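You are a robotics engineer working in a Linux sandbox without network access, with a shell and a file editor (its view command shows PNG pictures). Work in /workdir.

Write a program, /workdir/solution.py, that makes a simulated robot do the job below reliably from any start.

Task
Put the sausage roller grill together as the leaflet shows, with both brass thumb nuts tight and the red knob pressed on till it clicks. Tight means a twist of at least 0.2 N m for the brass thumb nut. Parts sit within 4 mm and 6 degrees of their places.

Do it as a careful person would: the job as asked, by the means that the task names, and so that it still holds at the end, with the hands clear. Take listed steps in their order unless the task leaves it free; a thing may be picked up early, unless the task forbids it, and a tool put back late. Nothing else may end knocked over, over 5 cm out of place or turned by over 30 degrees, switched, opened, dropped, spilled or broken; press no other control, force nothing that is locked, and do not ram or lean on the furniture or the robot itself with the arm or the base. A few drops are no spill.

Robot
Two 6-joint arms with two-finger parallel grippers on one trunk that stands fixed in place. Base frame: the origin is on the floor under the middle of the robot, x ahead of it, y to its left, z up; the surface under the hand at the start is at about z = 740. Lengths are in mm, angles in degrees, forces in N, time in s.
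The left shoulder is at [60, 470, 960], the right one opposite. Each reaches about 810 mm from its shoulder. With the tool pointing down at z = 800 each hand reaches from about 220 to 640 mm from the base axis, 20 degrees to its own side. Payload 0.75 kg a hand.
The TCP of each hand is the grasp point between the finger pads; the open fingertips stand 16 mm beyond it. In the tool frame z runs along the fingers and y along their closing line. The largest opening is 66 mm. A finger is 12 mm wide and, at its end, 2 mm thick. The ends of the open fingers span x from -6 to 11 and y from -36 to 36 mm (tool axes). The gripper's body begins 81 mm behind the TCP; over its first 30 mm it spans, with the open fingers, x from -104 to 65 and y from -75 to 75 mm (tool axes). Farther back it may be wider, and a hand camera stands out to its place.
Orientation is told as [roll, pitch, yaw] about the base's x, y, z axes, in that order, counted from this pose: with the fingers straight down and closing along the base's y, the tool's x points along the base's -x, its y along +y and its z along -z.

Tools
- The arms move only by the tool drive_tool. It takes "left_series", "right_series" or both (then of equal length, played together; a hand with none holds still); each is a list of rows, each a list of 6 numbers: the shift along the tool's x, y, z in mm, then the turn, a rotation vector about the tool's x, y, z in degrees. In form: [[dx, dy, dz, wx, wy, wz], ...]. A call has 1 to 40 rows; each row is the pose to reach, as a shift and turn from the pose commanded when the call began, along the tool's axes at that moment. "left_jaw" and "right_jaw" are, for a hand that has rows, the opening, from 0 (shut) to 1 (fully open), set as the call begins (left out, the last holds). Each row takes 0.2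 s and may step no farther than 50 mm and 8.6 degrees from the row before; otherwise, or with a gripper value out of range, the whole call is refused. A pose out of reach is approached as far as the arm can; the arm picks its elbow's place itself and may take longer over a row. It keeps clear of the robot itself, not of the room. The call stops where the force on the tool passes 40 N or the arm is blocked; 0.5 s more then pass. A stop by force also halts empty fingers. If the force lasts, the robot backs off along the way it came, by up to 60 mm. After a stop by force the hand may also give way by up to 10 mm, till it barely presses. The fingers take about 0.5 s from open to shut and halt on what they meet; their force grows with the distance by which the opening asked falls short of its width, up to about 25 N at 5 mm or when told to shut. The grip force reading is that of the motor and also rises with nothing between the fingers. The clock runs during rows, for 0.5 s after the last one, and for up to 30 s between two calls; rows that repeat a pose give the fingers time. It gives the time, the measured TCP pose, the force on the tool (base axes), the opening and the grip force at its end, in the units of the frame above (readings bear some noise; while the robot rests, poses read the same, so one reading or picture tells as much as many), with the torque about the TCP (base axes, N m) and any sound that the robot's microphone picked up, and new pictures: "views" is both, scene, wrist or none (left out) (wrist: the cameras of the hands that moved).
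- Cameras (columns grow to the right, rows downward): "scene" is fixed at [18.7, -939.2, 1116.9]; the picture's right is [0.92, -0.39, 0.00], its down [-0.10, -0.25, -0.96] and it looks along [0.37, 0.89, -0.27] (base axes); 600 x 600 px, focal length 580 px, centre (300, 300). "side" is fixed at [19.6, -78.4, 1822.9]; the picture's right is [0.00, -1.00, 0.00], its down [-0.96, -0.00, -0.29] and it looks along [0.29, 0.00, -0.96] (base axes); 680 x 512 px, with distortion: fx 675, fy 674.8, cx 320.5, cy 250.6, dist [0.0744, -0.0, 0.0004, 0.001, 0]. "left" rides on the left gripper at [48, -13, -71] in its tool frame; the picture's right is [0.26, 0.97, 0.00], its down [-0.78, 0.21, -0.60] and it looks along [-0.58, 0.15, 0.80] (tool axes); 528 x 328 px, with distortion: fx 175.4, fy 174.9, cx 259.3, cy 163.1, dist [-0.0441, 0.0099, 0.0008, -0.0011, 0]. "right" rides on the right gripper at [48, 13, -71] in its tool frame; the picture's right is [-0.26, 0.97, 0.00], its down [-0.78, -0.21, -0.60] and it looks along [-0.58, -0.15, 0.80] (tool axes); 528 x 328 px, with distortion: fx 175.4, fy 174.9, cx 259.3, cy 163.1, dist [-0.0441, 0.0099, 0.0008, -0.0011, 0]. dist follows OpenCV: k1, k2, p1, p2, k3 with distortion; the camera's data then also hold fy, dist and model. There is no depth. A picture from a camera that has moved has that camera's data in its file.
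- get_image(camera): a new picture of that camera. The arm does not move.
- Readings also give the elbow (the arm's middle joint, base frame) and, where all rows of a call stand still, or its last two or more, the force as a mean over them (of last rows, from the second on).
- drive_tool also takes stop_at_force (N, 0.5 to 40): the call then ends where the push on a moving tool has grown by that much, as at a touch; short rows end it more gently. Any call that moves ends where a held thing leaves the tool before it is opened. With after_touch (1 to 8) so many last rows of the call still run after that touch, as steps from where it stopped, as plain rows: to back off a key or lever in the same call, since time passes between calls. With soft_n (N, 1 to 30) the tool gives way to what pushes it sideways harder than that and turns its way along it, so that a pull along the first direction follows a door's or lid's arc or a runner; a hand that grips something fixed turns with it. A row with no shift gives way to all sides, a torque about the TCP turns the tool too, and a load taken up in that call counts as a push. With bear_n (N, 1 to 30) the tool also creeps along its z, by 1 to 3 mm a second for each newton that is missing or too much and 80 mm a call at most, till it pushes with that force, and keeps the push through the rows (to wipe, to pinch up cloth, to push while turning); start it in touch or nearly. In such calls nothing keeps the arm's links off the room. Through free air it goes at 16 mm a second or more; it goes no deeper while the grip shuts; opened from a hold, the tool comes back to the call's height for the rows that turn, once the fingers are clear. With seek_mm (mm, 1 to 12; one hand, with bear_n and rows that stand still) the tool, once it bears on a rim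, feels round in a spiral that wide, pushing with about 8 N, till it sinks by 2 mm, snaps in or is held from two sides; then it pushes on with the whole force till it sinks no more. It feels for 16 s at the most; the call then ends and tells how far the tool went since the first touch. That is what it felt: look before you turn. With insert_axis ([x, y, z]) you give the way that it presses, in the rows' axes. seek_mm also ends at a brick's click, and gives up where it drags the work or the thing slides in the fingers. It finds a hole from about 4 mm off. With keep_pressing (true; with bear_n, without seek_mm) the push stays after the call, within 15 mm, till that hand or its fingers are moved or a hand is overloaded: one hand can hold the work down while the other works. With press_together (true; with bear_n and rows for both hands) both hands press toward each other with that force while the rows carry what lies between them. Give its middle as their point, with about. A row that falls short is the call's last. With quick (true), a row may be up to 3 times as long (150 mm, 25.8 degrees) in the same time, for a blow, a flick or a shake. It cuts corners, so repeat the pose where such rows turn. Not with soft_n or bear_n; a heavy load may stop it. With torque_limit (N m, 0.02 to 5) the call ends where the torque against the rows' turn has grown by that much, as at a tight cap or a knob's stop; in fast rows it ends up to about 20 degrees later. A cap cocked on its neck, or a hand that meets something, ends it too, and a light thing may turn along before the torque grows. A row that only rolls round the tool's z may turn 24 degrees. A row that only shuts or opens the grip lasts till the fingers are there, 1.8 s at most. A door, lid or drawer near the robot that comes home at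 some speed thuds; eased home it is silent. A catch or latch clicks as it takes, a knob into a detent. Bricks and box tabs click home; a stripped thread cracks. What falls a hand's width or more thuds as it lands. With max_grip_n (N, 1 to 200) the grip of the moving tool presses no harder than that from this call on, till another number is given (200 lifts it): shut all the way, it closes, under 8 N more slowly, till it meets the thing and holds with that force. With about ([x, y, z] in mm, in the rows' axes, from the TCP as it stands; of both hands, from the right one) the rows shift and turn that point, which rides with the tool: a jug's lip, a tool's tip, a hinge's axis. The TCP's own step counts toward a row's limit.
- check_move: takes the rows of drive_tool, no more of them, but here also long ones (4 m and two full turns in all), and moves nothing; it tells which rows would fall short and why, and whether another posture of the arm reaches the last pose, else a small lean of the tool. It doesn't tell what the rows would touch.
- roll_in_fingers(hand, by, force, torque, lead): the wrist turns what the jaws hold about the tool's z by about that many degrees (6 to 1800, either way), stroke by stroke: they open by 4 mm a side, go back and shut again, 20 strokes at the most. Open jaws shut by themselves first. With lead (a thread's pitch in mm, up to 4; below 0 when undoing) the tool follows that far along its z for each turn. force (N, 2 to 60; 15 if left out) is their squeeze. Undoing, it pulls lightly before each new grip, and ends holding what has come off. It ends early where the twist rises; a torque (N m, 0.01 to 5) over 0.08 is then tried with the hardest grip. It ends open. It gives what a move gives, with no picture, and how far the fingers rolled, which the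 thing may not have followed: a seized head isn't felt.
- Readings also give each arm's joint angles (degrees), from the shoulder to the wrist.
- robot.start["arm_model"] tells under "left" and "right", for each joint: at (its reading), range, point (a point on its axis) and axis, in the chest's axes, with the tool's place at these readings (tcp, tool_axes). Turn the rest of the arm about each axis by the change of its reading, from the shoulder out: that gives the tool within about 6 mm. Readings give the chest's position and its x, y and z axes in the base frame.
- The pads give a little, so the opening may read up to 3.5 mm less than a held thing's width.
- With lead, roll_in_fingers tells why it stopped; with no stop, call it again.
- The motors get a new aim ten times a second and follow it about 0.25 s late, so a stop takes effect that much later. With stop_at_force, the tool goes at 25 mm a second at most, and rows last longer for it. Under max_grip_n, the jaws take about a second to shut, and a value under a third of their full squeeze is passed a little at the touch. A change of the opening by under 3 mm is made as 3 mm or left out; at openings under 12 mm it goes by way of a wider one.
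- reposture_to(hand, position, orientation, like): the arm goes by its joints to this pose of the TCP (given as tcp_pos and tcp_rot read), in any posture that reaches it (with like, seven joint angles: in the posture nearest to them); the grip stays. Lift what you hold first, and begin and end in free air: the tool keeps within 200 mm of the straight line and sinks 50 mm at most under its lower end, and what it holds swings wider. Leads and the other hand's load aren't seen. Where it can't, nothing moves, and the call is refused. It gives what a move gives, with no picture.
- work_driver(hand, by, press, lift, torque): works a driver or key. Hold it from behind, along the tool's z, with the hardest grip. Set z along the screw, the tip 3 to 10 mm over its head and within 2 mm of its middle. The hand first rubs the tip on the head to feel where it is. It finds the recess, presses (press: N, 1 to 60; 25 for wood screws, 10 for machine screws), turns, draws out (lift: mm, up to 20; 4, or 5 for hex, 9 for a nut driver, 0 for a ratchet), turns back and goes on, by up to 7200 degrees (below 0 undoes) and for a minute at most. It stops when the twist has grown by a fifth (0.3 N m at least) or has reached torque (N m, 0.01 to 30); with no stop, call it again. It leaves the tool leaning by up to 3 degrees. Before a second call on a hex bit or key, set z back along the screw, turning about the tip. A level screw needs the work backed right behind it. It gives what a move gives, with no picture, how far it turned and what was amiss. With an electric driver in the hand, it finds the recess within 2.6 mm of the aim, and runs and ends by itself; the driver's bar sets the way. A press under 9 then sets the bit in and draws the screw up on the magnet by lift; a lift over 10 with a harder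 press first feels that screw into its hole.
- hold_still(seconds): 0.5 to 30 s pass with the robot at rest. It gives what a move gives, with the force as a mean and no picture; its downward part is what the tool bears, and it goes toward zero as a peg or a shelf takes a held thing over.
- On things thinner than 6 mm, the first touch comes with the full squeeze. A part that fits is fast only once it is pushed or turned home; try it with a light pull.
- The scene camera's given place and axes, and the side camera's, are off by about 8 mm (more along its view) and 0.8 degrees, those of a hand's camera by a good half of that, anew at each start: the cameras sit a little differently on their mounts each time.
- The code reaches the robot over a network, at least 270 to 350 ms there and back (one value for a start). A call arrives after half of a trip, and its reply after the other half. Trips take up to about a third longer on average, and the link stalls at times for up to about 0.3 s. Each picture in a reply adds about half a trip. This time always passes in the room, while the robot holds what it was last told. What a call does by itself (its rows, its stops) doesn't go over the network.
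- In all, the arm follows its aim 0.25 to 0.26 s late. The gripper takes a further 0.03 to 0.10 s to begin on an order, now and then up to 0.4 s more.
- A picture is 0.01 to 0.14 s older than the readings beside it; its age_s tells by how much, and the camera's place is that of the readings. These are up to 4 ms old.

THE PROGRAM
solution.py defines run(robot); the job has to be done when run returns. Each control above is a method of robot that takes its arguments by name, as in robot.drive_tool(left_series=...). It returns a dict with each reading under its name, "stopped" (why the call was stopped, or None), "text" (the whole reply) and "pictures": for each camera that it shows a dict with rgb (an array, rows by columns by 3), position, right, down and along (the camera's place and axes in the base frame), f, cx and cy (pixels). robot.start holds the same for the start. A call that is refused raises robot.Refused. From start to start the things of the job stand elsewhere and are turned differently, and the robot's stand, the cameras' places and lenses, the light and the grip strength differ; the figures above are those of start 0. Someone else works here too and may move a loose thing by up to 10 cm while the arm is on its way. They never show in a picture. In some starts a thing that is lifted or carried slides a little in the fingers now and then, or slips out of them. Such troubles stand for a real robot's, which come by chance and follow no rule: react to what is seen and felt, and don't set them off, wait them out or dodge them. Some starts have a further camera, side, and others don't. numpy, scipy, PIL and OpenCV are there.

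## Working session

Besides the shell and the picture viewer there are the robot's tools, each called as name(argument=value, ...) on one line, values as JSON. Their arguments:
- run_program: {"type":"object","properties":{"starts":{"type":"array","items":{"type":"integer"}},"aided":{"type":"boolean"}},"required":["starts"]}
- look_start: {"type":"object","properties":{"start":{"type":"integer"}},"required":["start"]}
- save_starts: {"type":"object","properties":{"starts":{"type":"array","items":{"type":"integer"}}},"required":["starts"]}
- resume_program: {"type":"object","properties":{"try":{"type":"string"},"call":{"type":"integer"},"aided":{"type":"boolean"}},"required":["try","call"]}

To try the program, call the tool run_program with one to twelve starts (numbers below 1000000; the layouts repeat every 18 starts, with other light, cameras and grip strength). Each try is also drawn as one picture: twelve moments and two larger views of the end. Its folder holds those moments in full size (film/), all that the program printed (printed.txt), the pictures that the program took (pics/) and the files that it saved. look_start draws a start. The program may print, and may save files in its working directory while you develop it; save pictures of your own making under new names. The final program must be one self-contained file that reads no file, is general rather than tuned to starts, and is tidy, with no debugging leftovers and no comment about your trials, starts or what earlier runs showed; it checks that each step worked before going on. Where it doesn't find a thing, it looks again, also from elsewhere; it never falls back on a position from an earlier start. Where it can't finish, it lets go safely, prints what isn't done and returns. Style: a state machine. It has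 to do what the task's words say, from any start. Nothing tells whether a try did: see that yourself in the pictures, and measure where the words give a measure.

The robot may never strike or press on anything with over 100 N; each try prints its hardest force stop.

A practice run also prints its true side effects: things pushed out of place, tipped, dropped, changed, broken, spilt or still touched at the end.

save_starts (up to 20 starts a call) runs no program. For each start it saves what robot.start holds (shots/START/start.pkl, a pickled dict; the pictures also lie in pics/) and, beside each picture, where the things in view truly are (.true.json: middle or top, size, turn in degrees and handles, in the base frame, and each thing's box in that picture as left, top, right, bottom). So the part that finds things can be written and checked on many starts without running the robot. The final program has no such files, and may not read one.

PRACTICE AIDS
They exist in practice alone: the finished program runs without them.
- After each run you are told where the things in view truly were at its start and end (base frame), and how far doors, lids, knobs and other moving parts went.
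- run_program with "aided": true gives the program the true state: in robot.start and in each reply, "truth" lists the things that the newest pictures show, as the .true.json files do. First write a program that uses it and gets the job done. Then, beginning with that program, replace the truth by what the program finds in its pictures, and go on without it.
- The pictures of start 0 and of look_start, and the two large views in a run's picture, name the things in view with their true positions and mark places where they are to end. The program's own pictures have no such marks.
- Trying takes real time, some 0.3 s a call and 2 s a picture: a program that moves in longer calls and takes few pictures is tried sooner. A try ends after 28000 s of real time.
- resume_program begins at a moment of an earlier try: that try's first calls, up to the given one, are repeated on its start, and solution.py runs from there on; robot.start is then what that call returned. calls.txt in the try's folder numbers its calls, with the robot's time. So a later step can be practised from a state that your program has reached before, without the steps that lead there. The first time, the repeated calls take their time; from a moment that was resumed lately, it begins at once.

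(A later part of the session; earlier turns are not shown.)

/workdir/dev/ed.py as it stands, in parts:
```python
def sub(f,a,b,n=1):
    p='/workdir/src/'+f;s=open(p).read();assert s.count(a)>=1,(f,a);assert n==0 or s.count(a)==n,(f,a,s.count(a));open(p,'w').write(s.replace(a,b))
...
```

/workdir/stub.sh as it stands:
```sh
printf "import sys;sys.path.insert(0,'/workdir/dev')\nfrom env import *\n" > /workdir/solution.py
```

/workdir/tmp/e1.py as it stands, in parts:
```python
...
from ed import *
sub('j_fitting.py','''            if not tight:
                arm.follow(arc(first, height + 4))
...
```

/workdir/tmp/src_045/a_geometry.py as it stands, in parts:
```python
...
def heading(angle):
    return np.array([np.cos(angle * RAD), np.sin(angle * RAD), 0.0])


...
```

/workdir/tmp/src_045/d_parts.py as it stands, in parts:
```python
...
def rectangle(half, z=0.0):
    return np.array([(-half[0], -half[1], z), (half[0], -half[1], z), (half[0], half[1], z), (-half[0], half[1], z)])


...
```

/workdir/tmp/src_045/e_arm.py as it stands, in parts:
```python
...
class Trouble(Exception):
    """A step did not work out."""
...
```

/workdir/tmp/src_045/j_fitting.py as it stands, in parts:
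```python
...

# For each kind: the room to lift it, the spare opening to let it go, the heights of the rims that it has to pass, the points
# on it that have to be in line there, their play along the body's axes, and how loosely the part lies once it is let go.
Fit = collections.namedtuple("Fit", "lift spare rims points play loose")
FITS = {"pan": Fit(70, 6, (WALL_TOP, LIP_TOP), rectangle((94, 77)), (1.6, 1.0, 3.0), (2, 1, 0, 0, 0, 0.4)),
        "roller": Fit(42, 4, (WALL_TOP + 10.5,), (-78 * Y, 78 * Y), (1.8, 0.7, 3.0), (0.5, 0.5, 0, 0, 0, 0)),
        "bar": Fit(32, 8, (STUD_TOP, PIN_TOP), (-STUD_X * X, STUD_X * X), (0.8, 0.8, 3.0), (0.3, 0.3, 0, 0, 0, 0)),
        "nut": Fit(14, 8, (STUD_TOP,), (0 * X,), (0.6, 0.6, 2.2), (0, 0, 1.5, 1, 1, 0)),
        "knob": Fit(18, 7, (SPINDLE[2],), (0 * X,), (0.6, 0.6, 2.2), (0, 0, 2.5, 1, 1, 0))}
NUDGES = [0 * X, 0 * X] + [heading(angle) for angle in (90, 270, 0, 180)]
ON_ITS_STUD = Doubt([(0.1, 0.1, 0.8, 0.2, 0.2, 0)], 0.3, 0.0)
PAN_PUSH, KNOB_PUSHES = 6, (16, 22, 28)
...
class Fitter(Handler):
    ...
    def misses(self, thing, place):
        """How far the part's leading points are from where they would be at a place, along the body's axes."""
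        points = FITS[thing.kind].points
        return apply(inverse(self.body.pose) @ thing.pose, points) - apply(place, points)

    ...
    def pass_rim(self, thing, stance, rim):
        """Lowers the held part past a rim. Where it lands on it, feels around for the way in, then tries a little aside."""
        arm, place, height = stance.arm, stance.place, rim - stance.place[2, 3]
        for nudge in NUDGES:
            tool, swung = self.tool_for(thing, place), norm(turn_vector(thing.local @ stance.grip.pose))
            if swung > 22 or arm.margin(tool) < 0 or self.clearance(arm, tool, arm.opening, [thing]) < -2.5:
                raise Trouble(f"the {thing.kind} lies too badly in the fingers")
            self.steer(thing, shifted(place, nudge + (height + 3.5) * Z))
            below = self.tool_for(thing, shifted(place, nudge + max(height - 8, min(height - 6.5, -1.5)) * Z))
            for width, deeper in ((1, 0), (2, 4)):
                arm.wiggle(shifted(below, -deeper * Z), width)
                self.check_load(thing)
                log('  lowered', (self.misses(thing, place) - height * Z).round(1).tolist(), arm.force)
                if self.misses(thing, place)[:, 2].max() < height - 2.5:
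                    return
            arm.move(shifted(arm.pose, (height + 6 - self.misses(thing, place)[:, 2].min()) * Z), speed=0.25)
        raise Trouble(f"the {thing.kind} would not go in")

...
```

```bash
cd /workdir; cat src/c_picture.py | sed -n 60,197p; grep -n "MAY_HAVE_SLID\|def check_load" -A12 src/g_cell.py src/i_handling.py src/f_world.py | head -90
```

```text
            return (coloured[strength.argmax(-1)] == material) & (strength.max(-1) > (0.9 if material == BLUE else 1.3))
        board = level[strength[..., 0] > 2]
        board = np.median(board) if len(board) > 500 else 0.8 * np.median(level)
        if material == BLACK:
            return (level < 0.95 * board) & (strength.max(-1) < 1.6)
        return (level > 0.75 * board) & (strength.max(-1) < 1.1)

    def beyond_board(self):
        """One for the pixels that do not lie well inside the outline of the board's blue."""
        blue = cv2.morphologyEx(self.looks_like(BLUE).astype(np.uint8), cv2.MORPH_OPEN, np.ones((3, 3)))
        _, labels, stats, _ = cv2.connectedComponentsWithStats(blue)
        areas, inside = np.r_[0, stats[1:, cv2.CC_STAT_AREA]], np.zeros(blue.shape, np.float32)
        for label in np.flatnonzero(areas > max(150, areas.max() / 8)):
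            cv2.fillConvexPoly(inside, cv2.convexHull(cv2.findNonZero((labels == label).astype(np.uint8))), 1)
        return 1 - cv2.erode(inside, np.ones((9, 9)))

    @staticmethod
    def read(image, pixels):
        return cv2.remap(image, pixels.astype(np.float32), None, cv2.INTER_LINEAR, borderMode=cv2.BORDER_REPLICATE)


def cast_all(things, eye, rays):
    """Depth, material and index of the first of the (shape, pose) pairs that each ray meets."""
    depth, material, owner = np.full(len(rays), np.inf), np.zeros(len(rays), int), np.full(len(rays), -1)
    for index, (shape, pose) in enumerate(things):
        local = inverse(pose)
        near, stuff = shape.cast(apply(local, eye), rays @ local[:3, :3].T)
        nearer = near < depth
        depth[nearer], material[nearer], owner[nearer] = near[nearer], stuff[nearer], index
    return depth, material, owner


class Edges:
    """The model edges that a camera should see, each with the picture's edges that lie near it."""

    def __init__(self, picture, camera, things, wanted, spacing=4.0):
        eye, view = camera[:3, 3], inverse(camera)
        rows = []
        for index in wanted:
            shape, pose = things[index]
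            points, steps, kinds, insides = shape.outline(apply(inverse(pose), eye))
            points, steps = apply(pose, points), steps @ pose[:3, :3].T
            local = apply(view, points)
            pixels = picture.project(local)
            along = picture.project(local + 0.01 * steps @ view[:3, :3].T) * 100 - pixels * 100
            length = np.linalg.norm(along, axis=1)
            keep = (local[:, 2] > 8) & picture.shows(pixels) & (length > 0.05)
            keep &= (np.diff(np.cumsum(np.minimum(length, spacing) * keep) // spacing, prepend=0) > 0) | (kinds > 0)
            rows.append((points[keep], pixels[keep], unit(along[keep]), kinds[keep], insides[keep],
                         np.full(keep.sum(), index), np.flatnonzero(keep)))
        points, pixels, along, kinds, insides, owner, number = (np.concatenate(c) for c in zip(*rows))
        normals = np.c_[-along[:, 1], along[:, 0]]
        count = len(points)
        beside = picture.rays(np.r_[pixels + 1.2 * normals, pixels - 1.2 * normals]) @ camera[:3, :3].T
        depth, material, _ = cast_all(things, eye, np.r_[points - eye, beside])
        distance = np.linalg.norm(points - eye, axis=1)
        keep = (1 - depth[:count]) * distance < 0.6
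        ahead, behind = material[count:2 * count], np.where(insides > 0, insides, material[2 * count:])
        self.points, self.pixels, self.normals = points[keep], pixels[keep], normals[keep]
        self.owner, self.number = owner[keep], number[keep]
        local = apply(view, self.points)
        moved = picture.project(local[:, None] + 0.01 * view[:3, :3].T[None]) if len(local) else np.zeros((0, 3, 2))
        self.gain = ((moved - self.pixels[:, None]) * self.normals[:, None]).sum(2) * 100
        self.kinds, self.ahead, self.behind = kinds[keep], ahead[keep], behind[keep]

    def search(self, picture, reach):
        """Looks across each model edge for changes of the colours that should meet there."""
        kinds, ahead, behind = self.kinds, self.ahead, self.behind
        ticks = np.arange(-reach - 1, reach + 1.1, 0.5)
        spots = self.pixels[:, None] + ticks[None, :, None] * self.normals[:, None]
        slope_x, slope_y = (picture.read(slope, spots) for slope in picture.slope)
        nx, ny = self.normals[:, 0, None, None], self.normals[:, 1, None, None]
        over, along = slope_x * nx + slope_y * ny, slope_y * nx - slope_x * ny
        first, second = COLOURS[ahead] @ OPPONENT.T, COLOURS[behind] @ OPPONENT.T
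        change = (first - second) / ((first[:, :1] + second[:, :1]) / 2 + 15)
        change[(np.minimum(ahead, behind) == NOTHING) & (np.maximum(ahead, behind) != BLACK), 0] = 0
        contrast = np.linalg.norm(change / OPPONENT_SPREAD, axis=1)
        self.telling = contrast > 1.1
        blend = change / OPPONENT_SPREAD ** 2 / np.maximum(contrast, 1e-6)[:, None] ** 2
        signed = (np.einsum("ntc,nc->nt", over, blend) - 0.6 * np.abs(np.einsum("ntc,nc->nt", along, blend))) / 0.12
        plain = (np.hypot(over[..., 0], 0.5 * over[..., 1]) - 0.6 * np.hypot(along[..., 0], 0.5 * along[..., 1])) / 0.05
        response = np.where(self.telling[:, None], signed, plain)
        dark = kinds == DARK_LINE
        if dark.any():
            grey = picture.read(picture.opponent[..., 0], spots[dark])
            sides = np.minimum(np.roll(grey, 6, axis=1), np.roll(grey, -6, axis=1))
            depth = cv2.GaussianBlur(grey, (7, 1), 2.0, sigmaY=0)
            valley = (depth <= np.roll(depth, 1, axis=1)) & (depth < np.roll(depth, -1, axis=1))
            response[dark] = np.where(valley, (sides - grey) / (sides + 15) / 0.15, 0)
        left, middle, right = response[:, :-2], response[:, 1:-1], response[:, 2:]
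        height = np.where((middle >= left) & (middle > right) & (middle > 0.12), middle, 0)
        height *= picture.shows(spots[:, 1:-1], 1)
        border = (np.minimum(ahead, behind) == NOTHING) & (np.maximum(ahead, behind) == BLUE)
        if reach > 6 and border.any():
            height[border] *= picture.read(picture.beyond_board, spots[border, 1:-1])
        exact = ticks[1:-1] + 0.25 * (right - left) / np.maximum(2 * middle - left - right, 1e-6)
        if dark.any():
            left, middle, right = depth[:, :-2], depth[:, 1:-1], depth[:, 2:]
            exact[dark] = ticks[1:-1] + 0.25 * (left - right) / np.maximum(left + right - 2 * middle, 1e-6)
        rank = np.argsort(-np.tanh(height) + np.abs(ticks[1:-1]) * 0.3 / reach * (height > 0), axis=1)[:, :PEAKS]
        self.strengths = np.tanh(np.take_along_axis(height, rank, 1)) ** 2
        self.offsets = np.take_along_axis(exact, rank, 1) * (self.strengths > 0)
        self.telling |= dark

    def jacobian(self, pivot):
        """Pixels across each edge for a twist of its point about the pivot."""
        return np.c_[self.gain, np.cross(self.points - pivot, self.gain) * RAD]

    def weigh(self, shifts, blur):
        """For edges shifted by so many pixels: the weight of each match, its offset and its score."""
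        fit = self.strengths * np.exp(-0.5 * ((self.offsets - shifts[..., None]) / blur) ** 2)
        total = fit.sum(-1)
        return total / (total + 0.15), (fit * self.offsets).sum(-1) / (total + 1e-9), np.log1p(total / 0.3)

    def solve(self, jacobian, mean, covariance, blurs, starts=1, noise=2.5, rows=None):
        """The parameters that lay the model's edges best on the picture's, and the information gained."""
        worth = np.where(self.telling, 1.0, 0.6) / noise ** 2 * (1 if rows is None else rows)
        prior = np.linalg.inv(covariance)
        spread = np.random.default_rng(0).standard_normal((starts, len(mean))) @ np.linalg.cholesky(covariance).T
        guesses = (mean + spread) * (np.arange(starts) > 0)[:, None]
        for step, blur in enumerate(blurs):
            weight, offset, score = self.weigh(guesses @ jacobian.T, blur)
            if step >= len(blurs) // 3 and len(guesses) > 6:
                best = np.argsort(-self.merit(score, worth, guesses - mean, prior))[:max(6, len(guesses) // 2)]
                guesses, weight, offset = guesses[best], weight[best], offset[best]
            weight = weight * worth / max(1.0, blur / 1.5)
            gained = np.einsum("hn,ni->hin", weight, jacobian) @ jacobian
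            pull = (weight * offset) @ jacobian + prior @ mean
            guesses = np.linalg.solve(gained + prior, pull[..., None])[..., 0]
        weight, _, score = self.weigh(guesses @ jacobian.T, blurs[-1])
        best = int(np.argmax(self.merit(score, worth, guesses - mean, prior)))
        self.weight = weight[best]
        return guesses[best], gained[best]

    @staticmethod
    def merit(score, worth, away, prior):
        return score @ worth - 0.5 * ((away @ prior) * away).sum(1)
src/i_handling.py:43:    def check_load(self, thing):
src/i_handling.py-44-        """Sees how a part lies in the fingers by now. The pan may sag where it is held by its wall, which does no harm."""
src/i_handling.py-45-        arm = thing.holder
src/i_handling.py-46-        if arm.lost_hold:
src/i_handling.py-47-            raise Dropped(f"the {thing.kind} is no longer in the fingers")
src/i_handling.py-48-        if arm.gripped < THIN:
src/i_handling.py:49:            self.look(arm, thing, MAY_HAVE_SLID._replace(needed=0.48))
src/i_handling.py:50:        elif not self.look(arm, thing, MAY_HAVE_SLID):
src/i_handling.py-51-            raise Trouble(f"the {thing.kind} has shifted in the fingers")
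src/i_handling.py-52-
src/i_handling.py-53-    def let_go(self, thing, opening, holder=None):
src/i_handling.py-54-        """Opens the fingers, wider than asked where there is room, and draws them back."""
src/i_handling.py-55-        arm = thing.holder
src/i_handling.py-56-        self.world.attach(thing, holder)
src/i_handling.py-57-        roomy = [wider for wider in opening + np.array([4, 9, 14]) if self.clearance(arm, arm.pose, wider, [thing]) > 2.5]
src/i_handling.py-58-        arm.grip(max(roomy, default=opening))
src/i_handling.py-59-        arm.move(arm.pose @ frame(-STANDOFF * Z), speed=0.5)
src/i_handling.py-60-
src/i_handling.py-61-    def hand_over(self, thing, give, take):
src/i_handling.py-62-        giver, taker = give.arm, take.arm
--
src/i_handling.py:72:        if not self.look(taker, thing, MAY_HAVE_SLID):
src/i_handling.py-73-            raise Trouble(f"the {thing.kind} was not seen in the other hand")
src/i_handling.py-74-        self.close_in(thing, take)
src/i_handling.py-75-        giver.grip(give.grip.width + 16)
src/i_handling.py-76-        giver.move(giver.pose @ frame(-70 * Z), shifted(giver.pose @ frame(-80 * Z), 90 * giver.side * Y))
src/i_handling.py-77-        self.check_load(thing)
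src/i_handling.py-78-        self.park(giver)
src/i_handling.py-79-
src/i_handling.py-80-    def put_down(self, thing, stance):
src/i_handling.py-81-        arm, tool = stance.arm, stance.place @ stance.grip.pose
src/i_handling.py-82-        lowest = apply(tool @ thing.local, thing.shape.skin)[:, 2].min()
src/i_handling.py-83-        self.travel(arm, shifted(tool, max(BOARD_TOP + 25 - lowest, 10) * Z))
src/i_handling.py:84:        if self.look(arm, thing, MAY_HAVE_SLID) and norm(difference(tool @ thing.local, stance.place)[3:]) < 8:
src/i_handling.py-85-            tool = stance.place @ inverse(thing.local)
src/i_handling.py-86-        if arm.move(shifted(tool, -1 * Z), speed=0.15, stop_at_force=25):
src/i_handling.py-87-            arm.settle(tool, within=(1.5, 1.5, 1.5), tries=3)
src/i_handling.py-88-        if arm.force[2] > 12:
src/i_handling.py-89-            arm.move(shifted(arm.pose, 0.7 * Z), speed=0.15)
src/i_handling.py-90-        place = shifted(stance.place, (arm.pose - tool)[:3, 3] * (1, 1, 0))
src/i_handling.py-91-        self.let_go(thing, gape(stance.grip, 12))
src/i_handling.py-92-        self.world.put(thing, place, resting(2, 1.5))
src/i_handling.py-93-        if not self.look(arm, thing, MAY_HAVE_MOVED):
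src/i_handling.py-94-            self.locate(thing)
src/i_handling.py-95-
src/i_handling.py-96-    def back_off(self, arm):
--
src/f_world.py:35:MAY_HAVE_SLID = Doubt([(1.0, 0, 1.0, 0.35, 2.0, 0.35), (5.0, 0, 5.0, 0.5, 8.0, 0.5)], 0.28, 0.0)
src/f_world.py-36-LIKELY_SEATED = Doubt([(0.5, 0.5, 0.4, 0.2, 0.2, 0.3), (4, 4, 8, 4, 4, 3)], 0.42, 0.1)
src/f_world.py-37-
src/f_world.py-38-
src/f_world.py-39-def carried(basis, start, end):
src/f_world.py-40-    """A twist about the point start, told about the point end."""
src/f_world.py-41-    return np.r_[basis[:3] + np.cross(basis[3:].T * RAD, end - start).T, basis[3:]]
src/f_world.py-42-
src/f_world.py-43-
src/f_world.py-44-def probes(things, inset):
src/f_world.py-45-    """Spots on top of some (shape, pose) pairs just inside their outline, and just outside it: x, y, z, material, sign."""
src/f_world.py-46-    eye = 1e5 * Z
src/f_world.py-47-    half = np.max([np.abs(apply(pose, shape.points)[:, :2]).max(0) for shape, pose in things], axis=0) + inset + 12
```

```bash
cd /workdir; export OMP_NUM_THREADS=1 OPENBLAS_NUM_THREADS=1; cat dev/t74.py; python dev/t74.py 2>&1 | tail -70 | cut -c1-220
```

```text
import glob,re,sys,numpy as np,cv2
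def sharp(f):
    g=cv2.imread(f).astype(np.float32).mean(2)
    def gm(s):
        b=cv2.GaussianBlur(g,(0,0),s);return np.hypot(cv2.Sobel(b,cv2.CV_32F,1,0),cv2.Sobel(b,cv2.CV_32F,0,1))
    return np.percentile(gm(.7),99)/np.percentile(gm(2.5),99)
rows=[]
for f in sorted(glob.glob('runs/04[0127]_*/log.txt')+glob.glob('runs/038_*/log.txt')):
    d=f[:-8];cur=None;plan=None
    S={h[0]:sharp(f'{d}/pics/000_{h}.png') for h in('left','right')}
    for l in open(f):
        if l.startswith('plan'): plan=eval(l[5:])[-1]
        if l.startswith('=='):
            cur=None
            if l.startswith('== fit bar'): cur=[d[5:],S[plan[0]],plan[0],plan[1],plan[2][0],[]];rows.append(cur)
        if cur and l.startswith('  lowered'):
            m=eval(l[10:l.index(']]')+2]);F=[float(x) for x in l[l.index(']]')+2:].strip()[1:-1].split()]
            cur[-1].append((min(m[0][2],m[1][2]),max(m[0][2],m[1][2]),F[2],F[0]))
rows.sort(key=lambda r:r[1])
for lo,hi in((0,1.85),(1.85,2.0),(2.0,2.15),(2.15,9)):
    r=[x for x in rows if lo<=x[1]<hi];print(lo,hi,len(r),'mean lowerings',np.mean([len(x[-1]) for x in r]).round(2),'>3:',sum(len(x[-1])>3 for x in r))
for x in rows:
    if len(x[-1])>3: print(x[0],f'{x[1]:.2f}',x[2:5],' '.join(f'{a:.0f}/{b:.0f}({F:.0f})' for a,b,F,_ in x[-1]))
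0 1.85 24 mean lowerings 2.54 >3: 4
1.85 2.0 19 mean lowerings 2.47 >3: 3
2.0 2.15 38 mean lowerings 2.26 >3: 3
2.15 9 25 mean lowerings 2.0 >3: 0
047_start30038 1.72 ['r', 30, 29.0] -3/-2(2) -5/-2(11) -10/-9(-0) -9/-7(0)
047_start20054 1.73 ['r', 30, 9.0] -4/-4(4) 5/5(14) 4/6(22) 5/6(25) 4/7(36)
047_start20054 1.73 ['r', 30, 29.0] -4/-3(2) 6/6(11) 5/6(22) 5/5(32) 3/6(35)
047_start30021 1.77 ['r', 30, 9.0] -4/-4(3) 5/5(19) 5/6(22) 5/6(31)
038_start142 1.86 ['r', 30, 29.0] -5/-4(1) 6/8(4) -8/7(17) -24/15(8) -26/15(11) -47/17(-1) -58/15(9)
038_start142 1.86 ['r', 30, 9.0] -6/-2(-0) -20/-14(-1) -13/5(0) -21/-7(1)
047_start30059 1.96 ['l', 20, 27.0] -3/-2(4) -3/-2(12) -10/-9(-0) -8/-6(2)
042_start5584 2.03 ['r', 30, 9.0] -4/-2(4) -4/-2(12) -20/-17(0) -8/-6(-1)
038_start76 2.12 ['r', 30, 9.0] -4/-2(7) 6/7(17) 5/8(23) -15/-13(26)
042_start6129 2.14 ['r', 20, 27.0] -3/-1(8) -2/-2(14) -2/-1(3) -18/-17(0) -8/-6(3)
```

```bash
cd /workdir; cat dev/t75.py; sed -n 20,58p src/c_picture.py
```

```text
# in-hand drift of the bar estimate (in the bar's axes at the grip) after each check_load
from env import *
import env
env.log=lambda *a:None;env.save=lambda *a:None
def one(run,tag,most=7):
    R=Replay(run);A=resume(R,run,tag);R.i=R.n;out=[];first=[]
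    put=World.put;cl=Handler.check_load
    def p(s,t,pose,d,h=None):
        put(s,t,pose,d,h)
        if isinstance(h,Arm): first[:]=[pose.copy()]
    def c(s,t):
        cl(s,t);d=inverse(first[0])@t.local;out.append(f'{d[0,3]:.1f},{d[2,3]:.1f}')
        if len(out)>=most: raise Done()
    World.put=p;Handler.check_load=c
    try:
        st=A.fetch
        while st.__name__ in('fetch','fit'): st=st()
    except (Done,Trouble) as e: pass
    World.put=put;Handler.check_load=cl
    print(run,tag,A.stance.arm.name[0],round(angle_between(A.stance.grip.pose[:3,2],-Z)),' | '.join(out),flush=True)
for run in sys.argv[1:]:
    for tag in('bar1','bar2'): one(run,tag)
        self.given = frame(data["position"], left @ right)
        level = self.rgb.mean(2)
        grey = (np.ptp(self.rgb, axis=2) < 0.25 * level) & (level > 50) & (self.rgb.max(2) < 245)
        if grey.sum() > 2000:
            cast = np.median(self.rgb[grey] / level[grey, None], axis=0)
            self.rgb = self.rgb / cast.astype(np.float32)
        smooth = cv2.GaussianBlur(self.rgb @ OPPONENT.T.astype(np.float32), (0, 0), 0.7)
        self.level = cv2.GaussianBlur(smooth[..., 0], (0, 0), 2.5) + 15
        self.opponent = smooth
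        self.slope = [cv2.Sobel(smooth, cv2.CV_32F, dx, 1 - dx, ksize=3, scale=1 / 8) / self.level[..., None]
                      for dx in (1, 0)]

    def project(self, points):
        """The pixels of points given in the camera's frame."""
        x, y = (points[..., :2] / np.maximum(points[..., 2:], 1e-3)).T
        k1, k2, p1, p2, k3 = self.dist
        r2 = np.minimum(x * x + y * y, 9.0)
        gain = 1 + r2 * (k1 + r2 * (k2 + r2 * k3))
        bent = np.array([x * gain + 2 * p1 * x * y + p2 * (r2 + 2 * x * x),
                         y * gain + 2 * p2 * x * y + p1 * (r2 + 2 * y * y)]).T
        return bent * self.focal + self.centre

    def rays(self, pixels):
        """The directions of pixels in the camera's frame."""
        pixels = np.atleast_2d(pixels).astype(float)
        rays = np.c_[(pixels - self.centre) / self.focal, np.ones(len(pixels))]
        for _ in range(8):
            rays[:, :2] += (pixels - self.project(rays)) / self.focal
        return rays

    def shows(self, pixels, border=3):
        return ((pixels > border) & (pixels < [self.width - 1 - border, self.height - 1 - border])).all(-1)

    def looks_like(self, material):
        """Which pixels could show a material."""
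        level = self.opponent[..., 0]
        tint = self.opponent[..., 1:] / (level[..., None] + 15) / [0.25, 0.1]
        coloured = np.array([BLUE, BRASS, RED, WOOD])
        strength = tint @ unit(COLOURS[coloured] @ OPPONENT[1:].T / [0.25, 0.1]).T
```

```bash
cd /workdir; cat > dev/t78.py <<'E'
import glob,collections,numpy as np
H=collections.defaultdict(list)
for f in sorted(glob.glob('runs/04[0127]_*/log.txt')+glob.glob('runs/038_*/log.txt')):
    cur=None
    for l in open(f):
        if l.startswith('=='):
            cur=None
            if l.startswith('== fit'): cur=l.split()[2].rstrip('0123456789');k=0;seq=[];H[cur].append((f[5:-8],seq))
        if cur and l.startswith('  lowered'):
            m=eval(l[10:l.index(']]')+2]);seq.append(max(p[2] for p in m))
for kind,rows in H.items():
    z=np.array([s[0] for _,s in rows if s]);print(kind,len(z),np.histogram(z,[-99,-7,-6,-5,-4,-3,-2.5,-1,1,3,99])[0])
    if kind in('bar','pan'):
        z=np.array([s[1] for _,s in rows if len(s)==2]);print('   2nd',len(z),np.histogram(z,[-99,-7,-6,-5,-4,-3,-2.5,-1,1,3,99])[0])
    for n,s in rows:
        if s and max(s)>3: print('     ',n,s)
E
python dev/t78.py
```

```text
the 102 [53 17  8  5  7  3  5  4  0  0]
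roller 253 [153  35  21  17  18   5   2   2   0   0]
bar 106 [60 13  6  8  7  1 10  1  0  0]
   2nd 90 [52 19 14  5  0  0  0  0  0  0]
      038_start142 [-4.0, 8.2, 7.4, 14.8, 15.2, 17.4, 14.6]
      038_start142 [-2.0, -14.4, 5.4, -7.2]
      038_start76 [-2.5, 7.3, 7.9, -12.7]
      047_start20054 [-3.8, 5.1, 5.7, 5.6, 7.2]
      047_start20054 [-3.4, 6.3, 5.7, 5.4, 5.9]
      047_start30021 [-3.7, 5.4, 5.6, 5.7]
nut 100 [60 28  4  1  3  1  1  1  0  1]
      047_start30009 [3.1, 0.4, -7.2]
```

```bash
cd /workdir/dev; export OMP_NUM_THREADS=1 OPENBLAS_NUM_THREADS=1; python - <<'E'
from ed import sub
sub('j_fitting.py','''# For each kind: the room to lift it, the spare opening to let it go, the heights of the rims that it has to pass, the points
# on it that have to be in line there, their play along the body's axes, and how loosely the part lies once it is let go.
Fit = collections.namedtuple("Fit", "lift spare rims points play loose")
FITS = {"pan": Fit(70, 6, (WALL_TOP, LIP_TOP), rectangle((94, 77)), (1.6, 1.0, 3.0), (2, 1, 0, 0, 0, 0.4)),
        "roller": Fit(42, 4, (WALL_TOP + 10.5,), (-78 * Y, 78 * Y), (1.8, 0.7, 3.0), (0.5, 0.5, 0, 0, 0, 0)),
        "bar": Fit(32, 8, (STUD_TOP, PIN_TOP), (-STUD_X * X, STUD_X * X), (0.8, 0.8, 3.0), (0.3, 0.3, 0, 0, 0, 0)),
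        "nut": Fit(14, 8, (STUD_TOP,), (0 * X,), (0.6, 0.6, 2.2), (0, 0, 1.5, 1, 1, 0)),
        "knob": Fit(18, 7, (SPINDLE[2],), (0 * X,), (0.6, 0.6, 2.2), (0, 0, 2.5, 1, 1, 0))}
NUDGES = [0 * X, 0 * X] + [heading(angle) for angle in (90, 270, 0, 180)]
''','''# For each kind: the room to lift it, the spare opening to let it go, the heights of the rims that it has to pass, how far
# below a rim it is surely past it, the points on it that have to be in line there, their play along the body's axes, and
# how loosely the part lies once it is let go.
Fit = collections.namedtuple("Fit", "lift spare rims past points play loose")
FITS = {"pan": Fit(70, 6, (WALL_TOP, LIP_TOP), 2.5, rectangle((94, 77)), (1.6, 1.0, 3.0), (2, 1, 0, 0, 0, 0.4)),
        "roller": Fit(42, 4, (WALL_TOP + 10.5,), 2.5, (-78 * Y, 78 * Y), (1.8, 0.7, 3.0), (0.5, 0.5, 0, 0, 0, 0)),
        "bar": Fit(32, 8, (STUD_TOP, PIN_TOP), 5.2, (-STUD_X * X, STUD_X * X), (0.8, 0.8, 3.0), (0.3, 0.3, 0, 0, 0, 0)),
        "nut": Fit(14, 8, (STUD_TOP,), 2.5, (0 * X,), (0.6, 0.6, 2.2), (0, 0, 1.5, 1, 1, 0)),
        "knob": Fit(18, 7, (SPINDLE[2],), 2.5, (0 * X,), (0.6, 0.6, 2.2), (0, 0, 2.5, 1, 1, 0))}
NUDGES = collections.defaultdict(lambda: (0 * X, 0 * X, Y, -Y, X, -X), bar=(0 * X, 0 * X, 2.5 * X, -2.5 * X, Y, -Y))
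''')
sub('j_fitting.py','for nudge in NUDGES:','for nudge in NUDGES[thing.kind]:')
sub('j_fitting.py','''                if self.misses(thing, place)[:, 2].max() < height - 2.5:
                    return
''','''                sunk = height - self.misses(thing, place)[:, 2].max()
                if sunk > FITS[thing.kind].past:
                    return
                if sunk < -4.5:
                    raise Trouble(f"the {thing.kind} is caught on something")
''')
E
grep -n "NUDGES" ../src/*.py; cat ../src/k_machine.py | sed -n 1,187p
```

```text
../src/j_fitting.py:14:NUDGES = collections.defaultdict(lambda: (0 * X, 0 * X, Y, -Y, X, -X), bar=(0 * X, 0 * X, 2.5 * X, -2.5 * X, Y, -Y))
../src/j_fitting.py:69:        for nudge in NUDGES[thing.kind]:


# ---------------------------------------------------------------- the state machine

# A step of the leaflet: the part's seat on the body, the (cost, shift) pairs at which it may be let go,
# and how far from its seat, along the body's axes, a part may be that only needs pushing or turning home.
Step = collections.namedtuple("Step", "name kind seat releases slack")
PAN_SEAT, KNOB_SEAT = frame((-1, BAY_MIDDLE, BAY_FLOOR)), frame((*SPINDLE[:2], 61.5))
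SEATED, MOST_TRIES = (3.0, 3.0, 2.8), 8


def leaflet(back_first):
    yield Step("the pan", "pan", PAN_SEAT, ((0, -1.5 * X), (1.5, -10 * X), (2.5, -42 * X)), (70, 5, 4))
    for number, x in enumerate(SLOTS[::-1] if back_first else SLOTS, 1):
        yield Step(f"roller {number}", "roller", frame((x, BAY_MIDDLE, SLOT_BOTTOM + PIN_RADIUS)), ((0, 0 * X),), (7, 5, 8))
    for number, y in enumerate(WALLS, 1):
        yield Step(f"bar {number}", "bar", frame((0, y, WALL_TOP)), ((0, 0 * X),), SEATED)
    for number, y in enumerate(WALLS, 1):
        yield Step(f"nut {number}", "nut", frame((-STUD_X, y, WALL_TOP + BAR_HEIGHT)), ((0, THREAD * Z),), (2.5, 2.5, 10.5))
    yield Step("the knob", "knob", KNOB_SEAT, ((0, 1.5 * Z), (2, 7.5 * Z)), (2.5, 2.5, 10))


class Assembly(Fitter):
    """Each state is a method that gives the next state."""

    def __init__(self, robot):
        super().__init__(robot)
        self.refused, self.steps, self.fitted = robot.Refused, list(leaflet(True)), []
        self.thing, self.stance, self.trouble = None, None, None
        self.surveyed, self.tries, self.detours = False, 0, 0

    @property
    def step(self):
        return self.steps[0]

    def run(self):
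        state = self.take_stock
        while state:
            log('==', state.__name__, self.steps[:1] and self.step.name, self.left.reply['t'], 'call', self.left.robot.n)
            try:
                state = state()
            except (Trouble, self.refused) as trouble:
                print(f"Trouble in {state.__name__}: {trouble}")
                log(f"TROUBLE in {state.__name__}: {trouble}")
                self.trouble, self.tries = trouble, self.tries + 1
                self.failures += [self.attempt] if self.attempt else []
                self.attempt = None
                save(self.left.robot, f'trouble{self.left.robot.n}', self)
                state = self.recover if self.tries < MOST_TRIES else self.withdraw if self.tries < MOST_TRIES + 3 else self.report

    def take_stock(self):
        self.survey()
        self.surveyed, self.steps = True, list(leaflet(self.body.pose[:2, 0] @ (1, 0.5) > 0))
        if ONLY: self.steps = [s for s in self.steps if s.name in ONLY or s.kind in ONLY]
        return self.choose

    def choose(self):
        """Takes on the next step, with the nearest part that can be brought to its place."""
        self.thing, self.attempt, self.failures, self.tries, self.detours = None, None, [], 0, 0
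        if self.steps: save(self.left.robot, self.step.name.replace(' ', ''), self)
        return self.fetch if self.steps else self.inspect

    def fetch(self):
        fit, seat = FITS[self.step.kind], self.body.pose @ self.step.seat
        loose = [thing for thing in self.world.all(self.step.kind) if thing not in self.fitted]
        goals = [(cost, self.body.pose @ shifted(self.step.seat, shift)) for cost, shift in self.step.releases]
        for self.thing in sorted(loose, key=lambda thing: (thing is not self.thing, norm(thing.position - seat[:3, 3]))):
            if not self.thing.known:
                self.locate(self.thing)
            if self.thing.kind == "knob":
                self.tell_ends(self.thing)
            plan = Planner(self, self.thing).plan(goals, fit.lift, fit.spare, 3 + 8 * self.detours)
            if plan and (plan[-1] or self.detours < MOST_TRIES):
                break
        else:
            raise Trouble(f"no way was found to bring {self.step.name} to its place")
        pick, *changes, place = plan
        log('plan', [(s.arm.name[0], round(angle_between((s.place @ s.grip.pose)[:3, 2], -Z)), s.grip.pose[:3, 3].round().tolist()) for s in plan if s])
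        self.stance = place and place._replace(place=inverse(self.body.pose) @ place.place)
        self.pick(self.thing, pick)
        if not place:
            self.detours += 1
            self.put_down(self.thing, *changes)
            return self.fetch
        if changes:
            self.hand_over(self.thing, *changes)
        return self.fit

    def fit(self):
        thing = self.thing
        self.sounds.clear()
        seen = self.insert(thing, self.stance)
        log('  released', seen, self.misses(thing, self.stance.place).round(1).tolist())
        if not (seen and self.sits(thing, self.step.seat, self.step.slack)):
            self.confirm(thing, LIKELY_SEATED)
            log('  confirmed', self.misses(thing, self.stance.place).round(1).tolist())
            if not self.sits(thing, self.step.seat, self.step.slack):
                raise Trouble(f"{self.step.name} is not in its place")
        save(self.left.robot, self.step.name.replace(' ', '') + 'in', self)
        return self.fasten

    def fasten(self):
        """Brings the part home. A roller needs no help: with both pins in their slots it can only lie at the bottom."""
        thing, seat = self.thing, self.step.seat
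        if thing.kind == "roller":
            self.world.put(thing, seat, FITS["roller"].loose, self.body)
        if thing.kind == "pan" and not self.sits(thing, seat, (2.5, 5, 4)):
            self.slide_home(thing, seat)
        if thing.kind == "nut" and not self.screw(thing, seat):
            raise Trouble(f"{self.step.name} did not get tight")
        if thing.kind == "knob" and not self.press(thing):
            raise Trouble("the knob did not click")
        return self.check

    def check(self):
        thing, seat = self.thing, self.step.seat
        if not self.sits(thing, seat, SEATED):
            self.confirm(thing, LIKELY_SEATED)
        log('  checked', (thing.local[:3, 3] - seat[:3, 3]).round(1))
        if not self.sits(thing, seat, SEATED):
            raise Trouble(f"{self.step.name} is not home")
        print(f"Done: {self.steps.pop(0).name}")
        self.fitted.append(thing)
        return self.choose

    def inspect(self):
        """Nothing holds the pan, so at the end it is seen to once more."""
        (pan,) = self.world.all("pan")
        self.confirm(self.body)
        if self.world.track(self.looker, pan, LIKELY_SEATED) and not self.sits(pan, PAN_SEAT, SEATED):
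            self.slide_home(pan, PAN_SEAT)
        log('  inspected', self.misses(pan, PAN_SEAT).round(1).tolist())
        return self.withdraw

    def free_hands(self):
        """Gets both hands clear, and puts down what one still carries."""
        for arm in self.arms:
            load = self.load(arm)
            if load and (isinstance(self.trouble, Dropped) or arm.lost_hold):
                self.world.attach(load, None)
                load.known = False
        for arm in sorted(self.arms, key=lambda arm: bool(self.load(arm))):
            self.back_off(arm)
            load = self.load(arm)
            if load:
                self.put_down(load, Planner(self, load).set_aside(arm))

    def found_at_seat(self, thing):
        """Whether a part that is nowhere on the board has dropped into its place."""
        place = shifted(self.step.seat, self.step.releases[0][1])
        places = [self.body.pose @ shifted(place, -back * X) for back in np.arange(0, self.step.slack[0] + 5, 10)]
        return (self.view(places[0][:3, 3], CLOSE_LOOK[thing.kind])
                and self.world.choose(self.looker, thing, [(place, resting(3, 1)) for place in places], 0.62))

    def recover(self):
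        """After a trouble: sees anew where the body and the part are, and goes on from there."""
        self.free_hands()
        if not self.surveyed:
            return self.take_stock
        self.confirm(self.body)
        if not self.thing:
            return self.fetch if self.steps else self.withdraw
        if self.thing.holder is self.cradle:
            self.confirm(self.cradle)
        try:
            self.confirm(self.thing, LIKELY_SEATED if self.thing.holder is self.body else MAY_HAVE_MOVED)
        except Trouble:
            if not self.found_at_seat(self.thing):
                raise
        if self.sits(self.thing, self.step.seat, self.step.slack):
            self.world.attach(self.thing, self.body)
            return self.fasten
        return self.fetch

    def withdraw(self):
        if self.steps:
            self.free_hands()
        for arm in self.arms:
            self.park(arm)
        return self.report

    def report(self):
        print("Not done: " + ", ".join(step.name for step in self.steps) if self.steps else "The grill is put together.")


def run(robot):
    Assembly(robot).run()
```

```bash
cd /workdir; export OMP_NUM_THREADS=1 OPENBLAS_NUM_THREADS=1; (cd dev; timeout 300 python smoke.py 3 2>&1 | tail -4); rm -rf tmp/src_048; cp -r src tmp/src_048; sh stub.sh; cat solution.py
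```

```text
Done: nut 2
Done: the knob
The grill is put together.
3 calls 421 60
import sys;sys.path.insert(0,'/workdir/dev')
from env import *
```

run_program(starts=[20054,30021,30038,142])

```text
start 20054: the program ran to its end; ended at 1285 s after 607 calls; force stops 0; side effects: none; picture: runs/048_start20054/film.png
truly, at the start (base frame, mm): roller grill body middle [470.0, -111.0, 818.0], turned -90.0 degrees; grease pan middle [498.0, -345.0, 762.0], turned -90.0 degrees; steel roller middle [345.0, 165.0, 774.0], turned -90.0 degrees; steel roller middle [403.0, 165.0, 774.0], turned -90.0 degrees; steel roller middle [461.0, 165.0, 774.0], turned -90.0 degrees; steel roller middle [519.0, 165.0, 774.0], turned -90.0 degrees; steel roller middle [577.0, 165.0, 774.0], turned -90.0 degrees; black keeper bar middle [500.0, -462.0, 757.0], turned -90.0 degrees; black keeper bar middle [500.0, -512.0, 757.0], turned -90.0 degrees; brass thumb nut middle [290.0, -43.0, 752.0], turned -127.0 degrees; brass thumb nut middle [317.0, -406.0, 760.0], turned 131.0 degrees; red heat knob middle [348.0, -477.0, 763.0], turned -113.0 degrees; blue prep board middle [460.0, -110.0, 746.0], turned -90.0 degrees; roller cradle middle [460.0, 165.0, 764.0], turned -90.0 degrees
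truly, at the end (base frame, mm): roller grill body middle [470.0, -110.0, 818.0], turned -90.0 degrees; grease pan middle [457.0, -78.0, 808.0], turned -90.0 degrees; steel roller middle [437.0, -77.0, 836.0], turned -90.0 degrees; steel roller middle [470.0, -76.0, 836.0], turned -90.0 degrees; steel roller middle [503.0, -76.0, 836.0], turned -90.0 degrees; steel roller middle [536.0, -79.0, 836.0], turned -90.0 degrees; steel roller middle [404.0, -76.0, 836.0], turned -90.0 degrees; black keeper bar middle [468.0, -162.0, 865.0], turned -90.0 degrees; black keeper bar middle [471.0, 8.0, 865.0], turned 90.0 degrees; brass thumb nut middle [379.0, -162.0, 879.0], turned 157.0 degrees; brass thumb nut middle [380.0, 8.0, 879.0], turned -116.0 degrees; red heat knob middle [424.0, -204.0, 826.0], turned -4.0 degrees; roller cradle middle [461.0, 165.0, 764.0], turned -90.0 degrees; blue prep board middle [460.0, -110.0, 746.0], turned -90.0 degrees
Done: the pan
Done: roller 1
Done: roller 2
Done: roller 3
Done: roller 4
Done: roller 5
Done: bar 1
Done: bar 2
Done: nut 1
Done: nut 2
Done: the knob
The grill is put together.

start 30021: the program ran to its end; ended at 1400 s after 747 calls; force stops 0; side effects: none; picture: runs/048_start30021/film.png
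truly, at the start (base frame, mm): roller grill body middle [470.0, -111.0, 818.0], turned -90.0 degrees; grease pan middle [498.0, -345.0, 762.0], turned -90.0 degrees; steel roller middle [345.0, 165.0, 774.0], turned -90.0 degrees; steel roller middle [403.0, 165.0, 774.0], turned -90.0 degrees; steel roller middle [461.0, 165.0, 774.0], turned -90.0 degrees; steel roller middle [519.0, 165.0, 774.0], turned -90.0 degrees; steel roller middle [577.0, 165.0, 774.0], turned -90.0 degrees; black keeper bar middle [500.0, -462.0, 757.0], turned -90.0 degrees; black keeper bar middle [500.0, -512.0, 757.0], turned -90.0 degrees; brass thumb nut middle [306.0, -206.0, 760.0], turned -54.0 degrees; brass thumb nut middle [339.0, -498.0, 760.0], turned -157.0 degrees; red heat knob middle [320.0, -426.0, 763.0], turned -163.0 degrees; blue prep board middle [460.0, -110.0, 746.0], turned -90.0 degrees; roller cradle middle [460.0, 165.0, 764.0], turned -90.0 degrees
truly, at the end (base frame, mm): roller grill body middle [466.0, -114.0, 818.0], turned -92.0 degrees; grease pan middle [454.0, -81.0, 808.0], turned -92.0 degrees; steel roller middle [435.0, -79.0, 836.0], turned -92.0 degrees; steel roller middle [468.0, -80.0, 836.0], turned -92.0 degrees; steel roller middle [501.0, -81.0, 836.0], turned -92.0 degrees; steel roller middle [534.0, -82.0, 836.0], turned -92.0 degrees; steel roller middle [402.0, -80.0, 836.0], turned -92.0 degrees; black keeper bar middle [437.0, -225.0, 850.0], turned 43.0 degrees; black keeper bar middle [490.0, -318.0, 757.0], turned -90.0 degrees; brass thumb nut middle [306.0, -206.0, 760.0], turned -54.0 degrees; brass thumb nut middle [339.0, -498.0, 760.0], turned -157.0 degrees; red heat knob middle [320.0, -426.0, 763.0], turned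 -163.0 degrees; roller cradle middle [459.0, 165.0, 764.0], turned -90.0 degrees; blue prep board middle [460.0, -110.0, 746.0], turned -90.0 degrees
Done: the pan
Done: roller 1
Done: roller 2
Done: roller 3
Done: roller 4
Done: roller 5
Trouble in fit: stopped in row 5 (right hand): the held thing left the tool; the commanded pose is now the measured one
Trouble in fit: bar 1 is not in its place
Trouble in fit: the bar is caught on something
Trouble in fit: the bar is caught on something
Trouble in fit: the bar would not go in
Trouble in fit: bar 1 is not in its place
Trouble in fit: the bar lies too badly in the fingers
Trouble in fit: the bar would not go in
Not done: bar 1, bar 2, nut 1, nut 2, the knob

start 30038: the program ran to its end; ended at 1420 s after 691 calls; force stops 0; side effects: none; picture: runs/048_start30038/film.png
truly, at the start (base frame, mm): roller grill body middle [478.0, -78.0, 818.0], turned 11.0 degrees; grease pan middle [498.0, -345.0, 762.0], turned -90.0 degrees; steel roller middle [345.0, 165.0, 774.0], turned -90.0 degrees; steel roller middle [403.0, 165.0, 774.0], turned -90.0 degrees; steel roller middle [461.0, 165.0, 774.0], turned -90.0 degrees; steel roller middle [519.0, 165.0, 774.0], turned -90.0 degrees; steel roller middle [577.0, 165.0, 774.0], turned -90.0 degrees; black keeper bar middle [500.0, -462.0, 757.0], turned -90.0 degrees; black keeper bar middle [500.0, -512.0, 757.0], turned -90.0 degrees; brass thumb nut middle [306.0, -284.0, 760.0], turned 27.0 degrees; brass thumb nut middle [342.0, -370.0, 760.0], turned -90.0 degrees; red heat knob middle [345.0, -445.0, 763.0], turned -90.0 degrees; blue prep board middle [460.0, -110.0, 746.0], turned -90.0 degrees; roller cradle middle [460.0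, 165.0, 764.0], turned -90.0 degrees; roller grill leaflet middle [776.0, -73.0, 873.0], turned -93.0 degrees
truly, at the end (base frame, mm): roller grill body middle [477.0, -80.0, 818.0], turned 11.0 degrees; grease pan middle [447.0, -100.0, 808.0], turned 11.0 degrees; steel roller middle [450.0, -118.0, 836.0], turned -170.0 degrees; steel roller middle [438.0, -53.0, 836.0], turned 10.0 degrees; steel roller middle [433.0, -20.0, 836.0], turned 11.0 degrees; steel roller middle [444.0, -85.0, 836.0], turned -169.0 degrees; steel roller middle [456.0, -151.0, 836.0], turned 11.0 degrees; black keeper bar middle [527.0, -69.0, 865.0], turned 11.0 degrees; black keeper bar middle [362.0, -102.0, 865.0], turned 11.0 degrees; brass thumb nut middle [545.0, -158.0, 879.0], turned -77.0 degrees; brass thumb nut middle [378.0, -190.0, 879.0], turned -100.0 degrees; red heat knob middle [578.0, -106.0, 826.0], turned -141.0 degrees; roller cradle middle [458.0, 166.0, 764.0], turned -90.0 degrees; blue prep board middle [460.0, -110.0, 746.0], turned -90.0 degrees
Trouble in fetch: the pan has been moved
Trouble in fetch: stopped in row 3 (right hand): the held thing left the tool; the commanded pose is now the measured one
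Done: the pan
Done: roller 1
Done: roller 2
Done: roller 3
Done: roller 4
Done: roller 5
Done: bar 1
Done: bar 2
Done: nut 1
Done: nut 2
Done: the knob
The grill is put together.

start 142: the program ran to its end; ended at 1426 s after 666 calls; force stops 0; side effects: none; picture: runs/048_start142/film.png
truly, at the start (base frame, mm): roller grill body middle [534.0, -161.0, 818.0], turned -93.0 degrees; grease pan middle [548.0, -395.0, 762.0], turned -90.0 degrees; steel roller middle [395.0, 115.0, 774.0], turned -90.0 degrees; steel roller middle [453.0, 115.0, 774.0], turned -90.0 degrees; steel roller middle [511.0, 115.0, 774.0], turned -90.0 degrees; steel roller middle [569.0, 115.0, 774.0], turned -90.0 degrees; steel roller middle [627.0, 115.0, 774.0], turned -90.0 degrees; black keeper bar middle [550.0, -512.0, 757.0], turned -90.0 degrees; black keeper bar middle [550.0, -562.0, 757.0], turned -90.0 degrees; brass thumb nut middle [341.0, -169.0, 752.0], turned -151.0 degrees; brass thumb nut middle [376.0, -427.0, 760.0], turned -146.0 degrees; red heat knob middle [365.0, -501.0, 763.0], turned 44.0 degrees; roller cradle middle [510.0, 115.0, 764.0], turned -90.0 degrees; blue prep board middle [510.0, -160.0, 746.0], turned -90.0 degrees
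truly, at the end (base frame, mm): roller grill body middle [534.0, -161.0, 818.0], turned -93.0 degrees; grease pan middle [523.0, -128.0, 808.0], turned -93.0 degrees; steel roller middle [471.0, -125.0, 836.0], turned -93.0 degrees; steel roller middle [504.0, -127.0, 836.0], turned -93.0 degrees; steel roller middle [536.0, -128.0, 836.0], turned -93.0 degrees; steel roller middle [570.0, -129.0, 836.0], turned -93.0 degrees; steel roller middle [602.0, -131.0, 836.0], turned -93.0 degrees; black keeper bar middle [530.0, -214.0, 865.0], turned -93.0 degrees; black keeper bar middle [542.0, -44.0, 865.0], turned 87.0 degrees; brass thumb nut middle [441.0, -208.0, 879.0], turned -160.0 degrees; brass thumb nut middle [451.0, -38.0, 879.0], turned 172.0 degrees; red heat knob middle [484.0, -253.0, 826.0], turned 151.0 degrees; blue prep board middle [510.0, -160.0, 746.0], turned -90.0 degrees
Done: the pan
Done: roller 1
Done: roller 2
Done: roller 3
Done: roller 4
Done: roller 5
Done: bar 1
Done: bar 2
Done: nut 1
Trouble in fetch: the nut has been moved
Done: nut 2
Done: the knob
The grill is put together.
```

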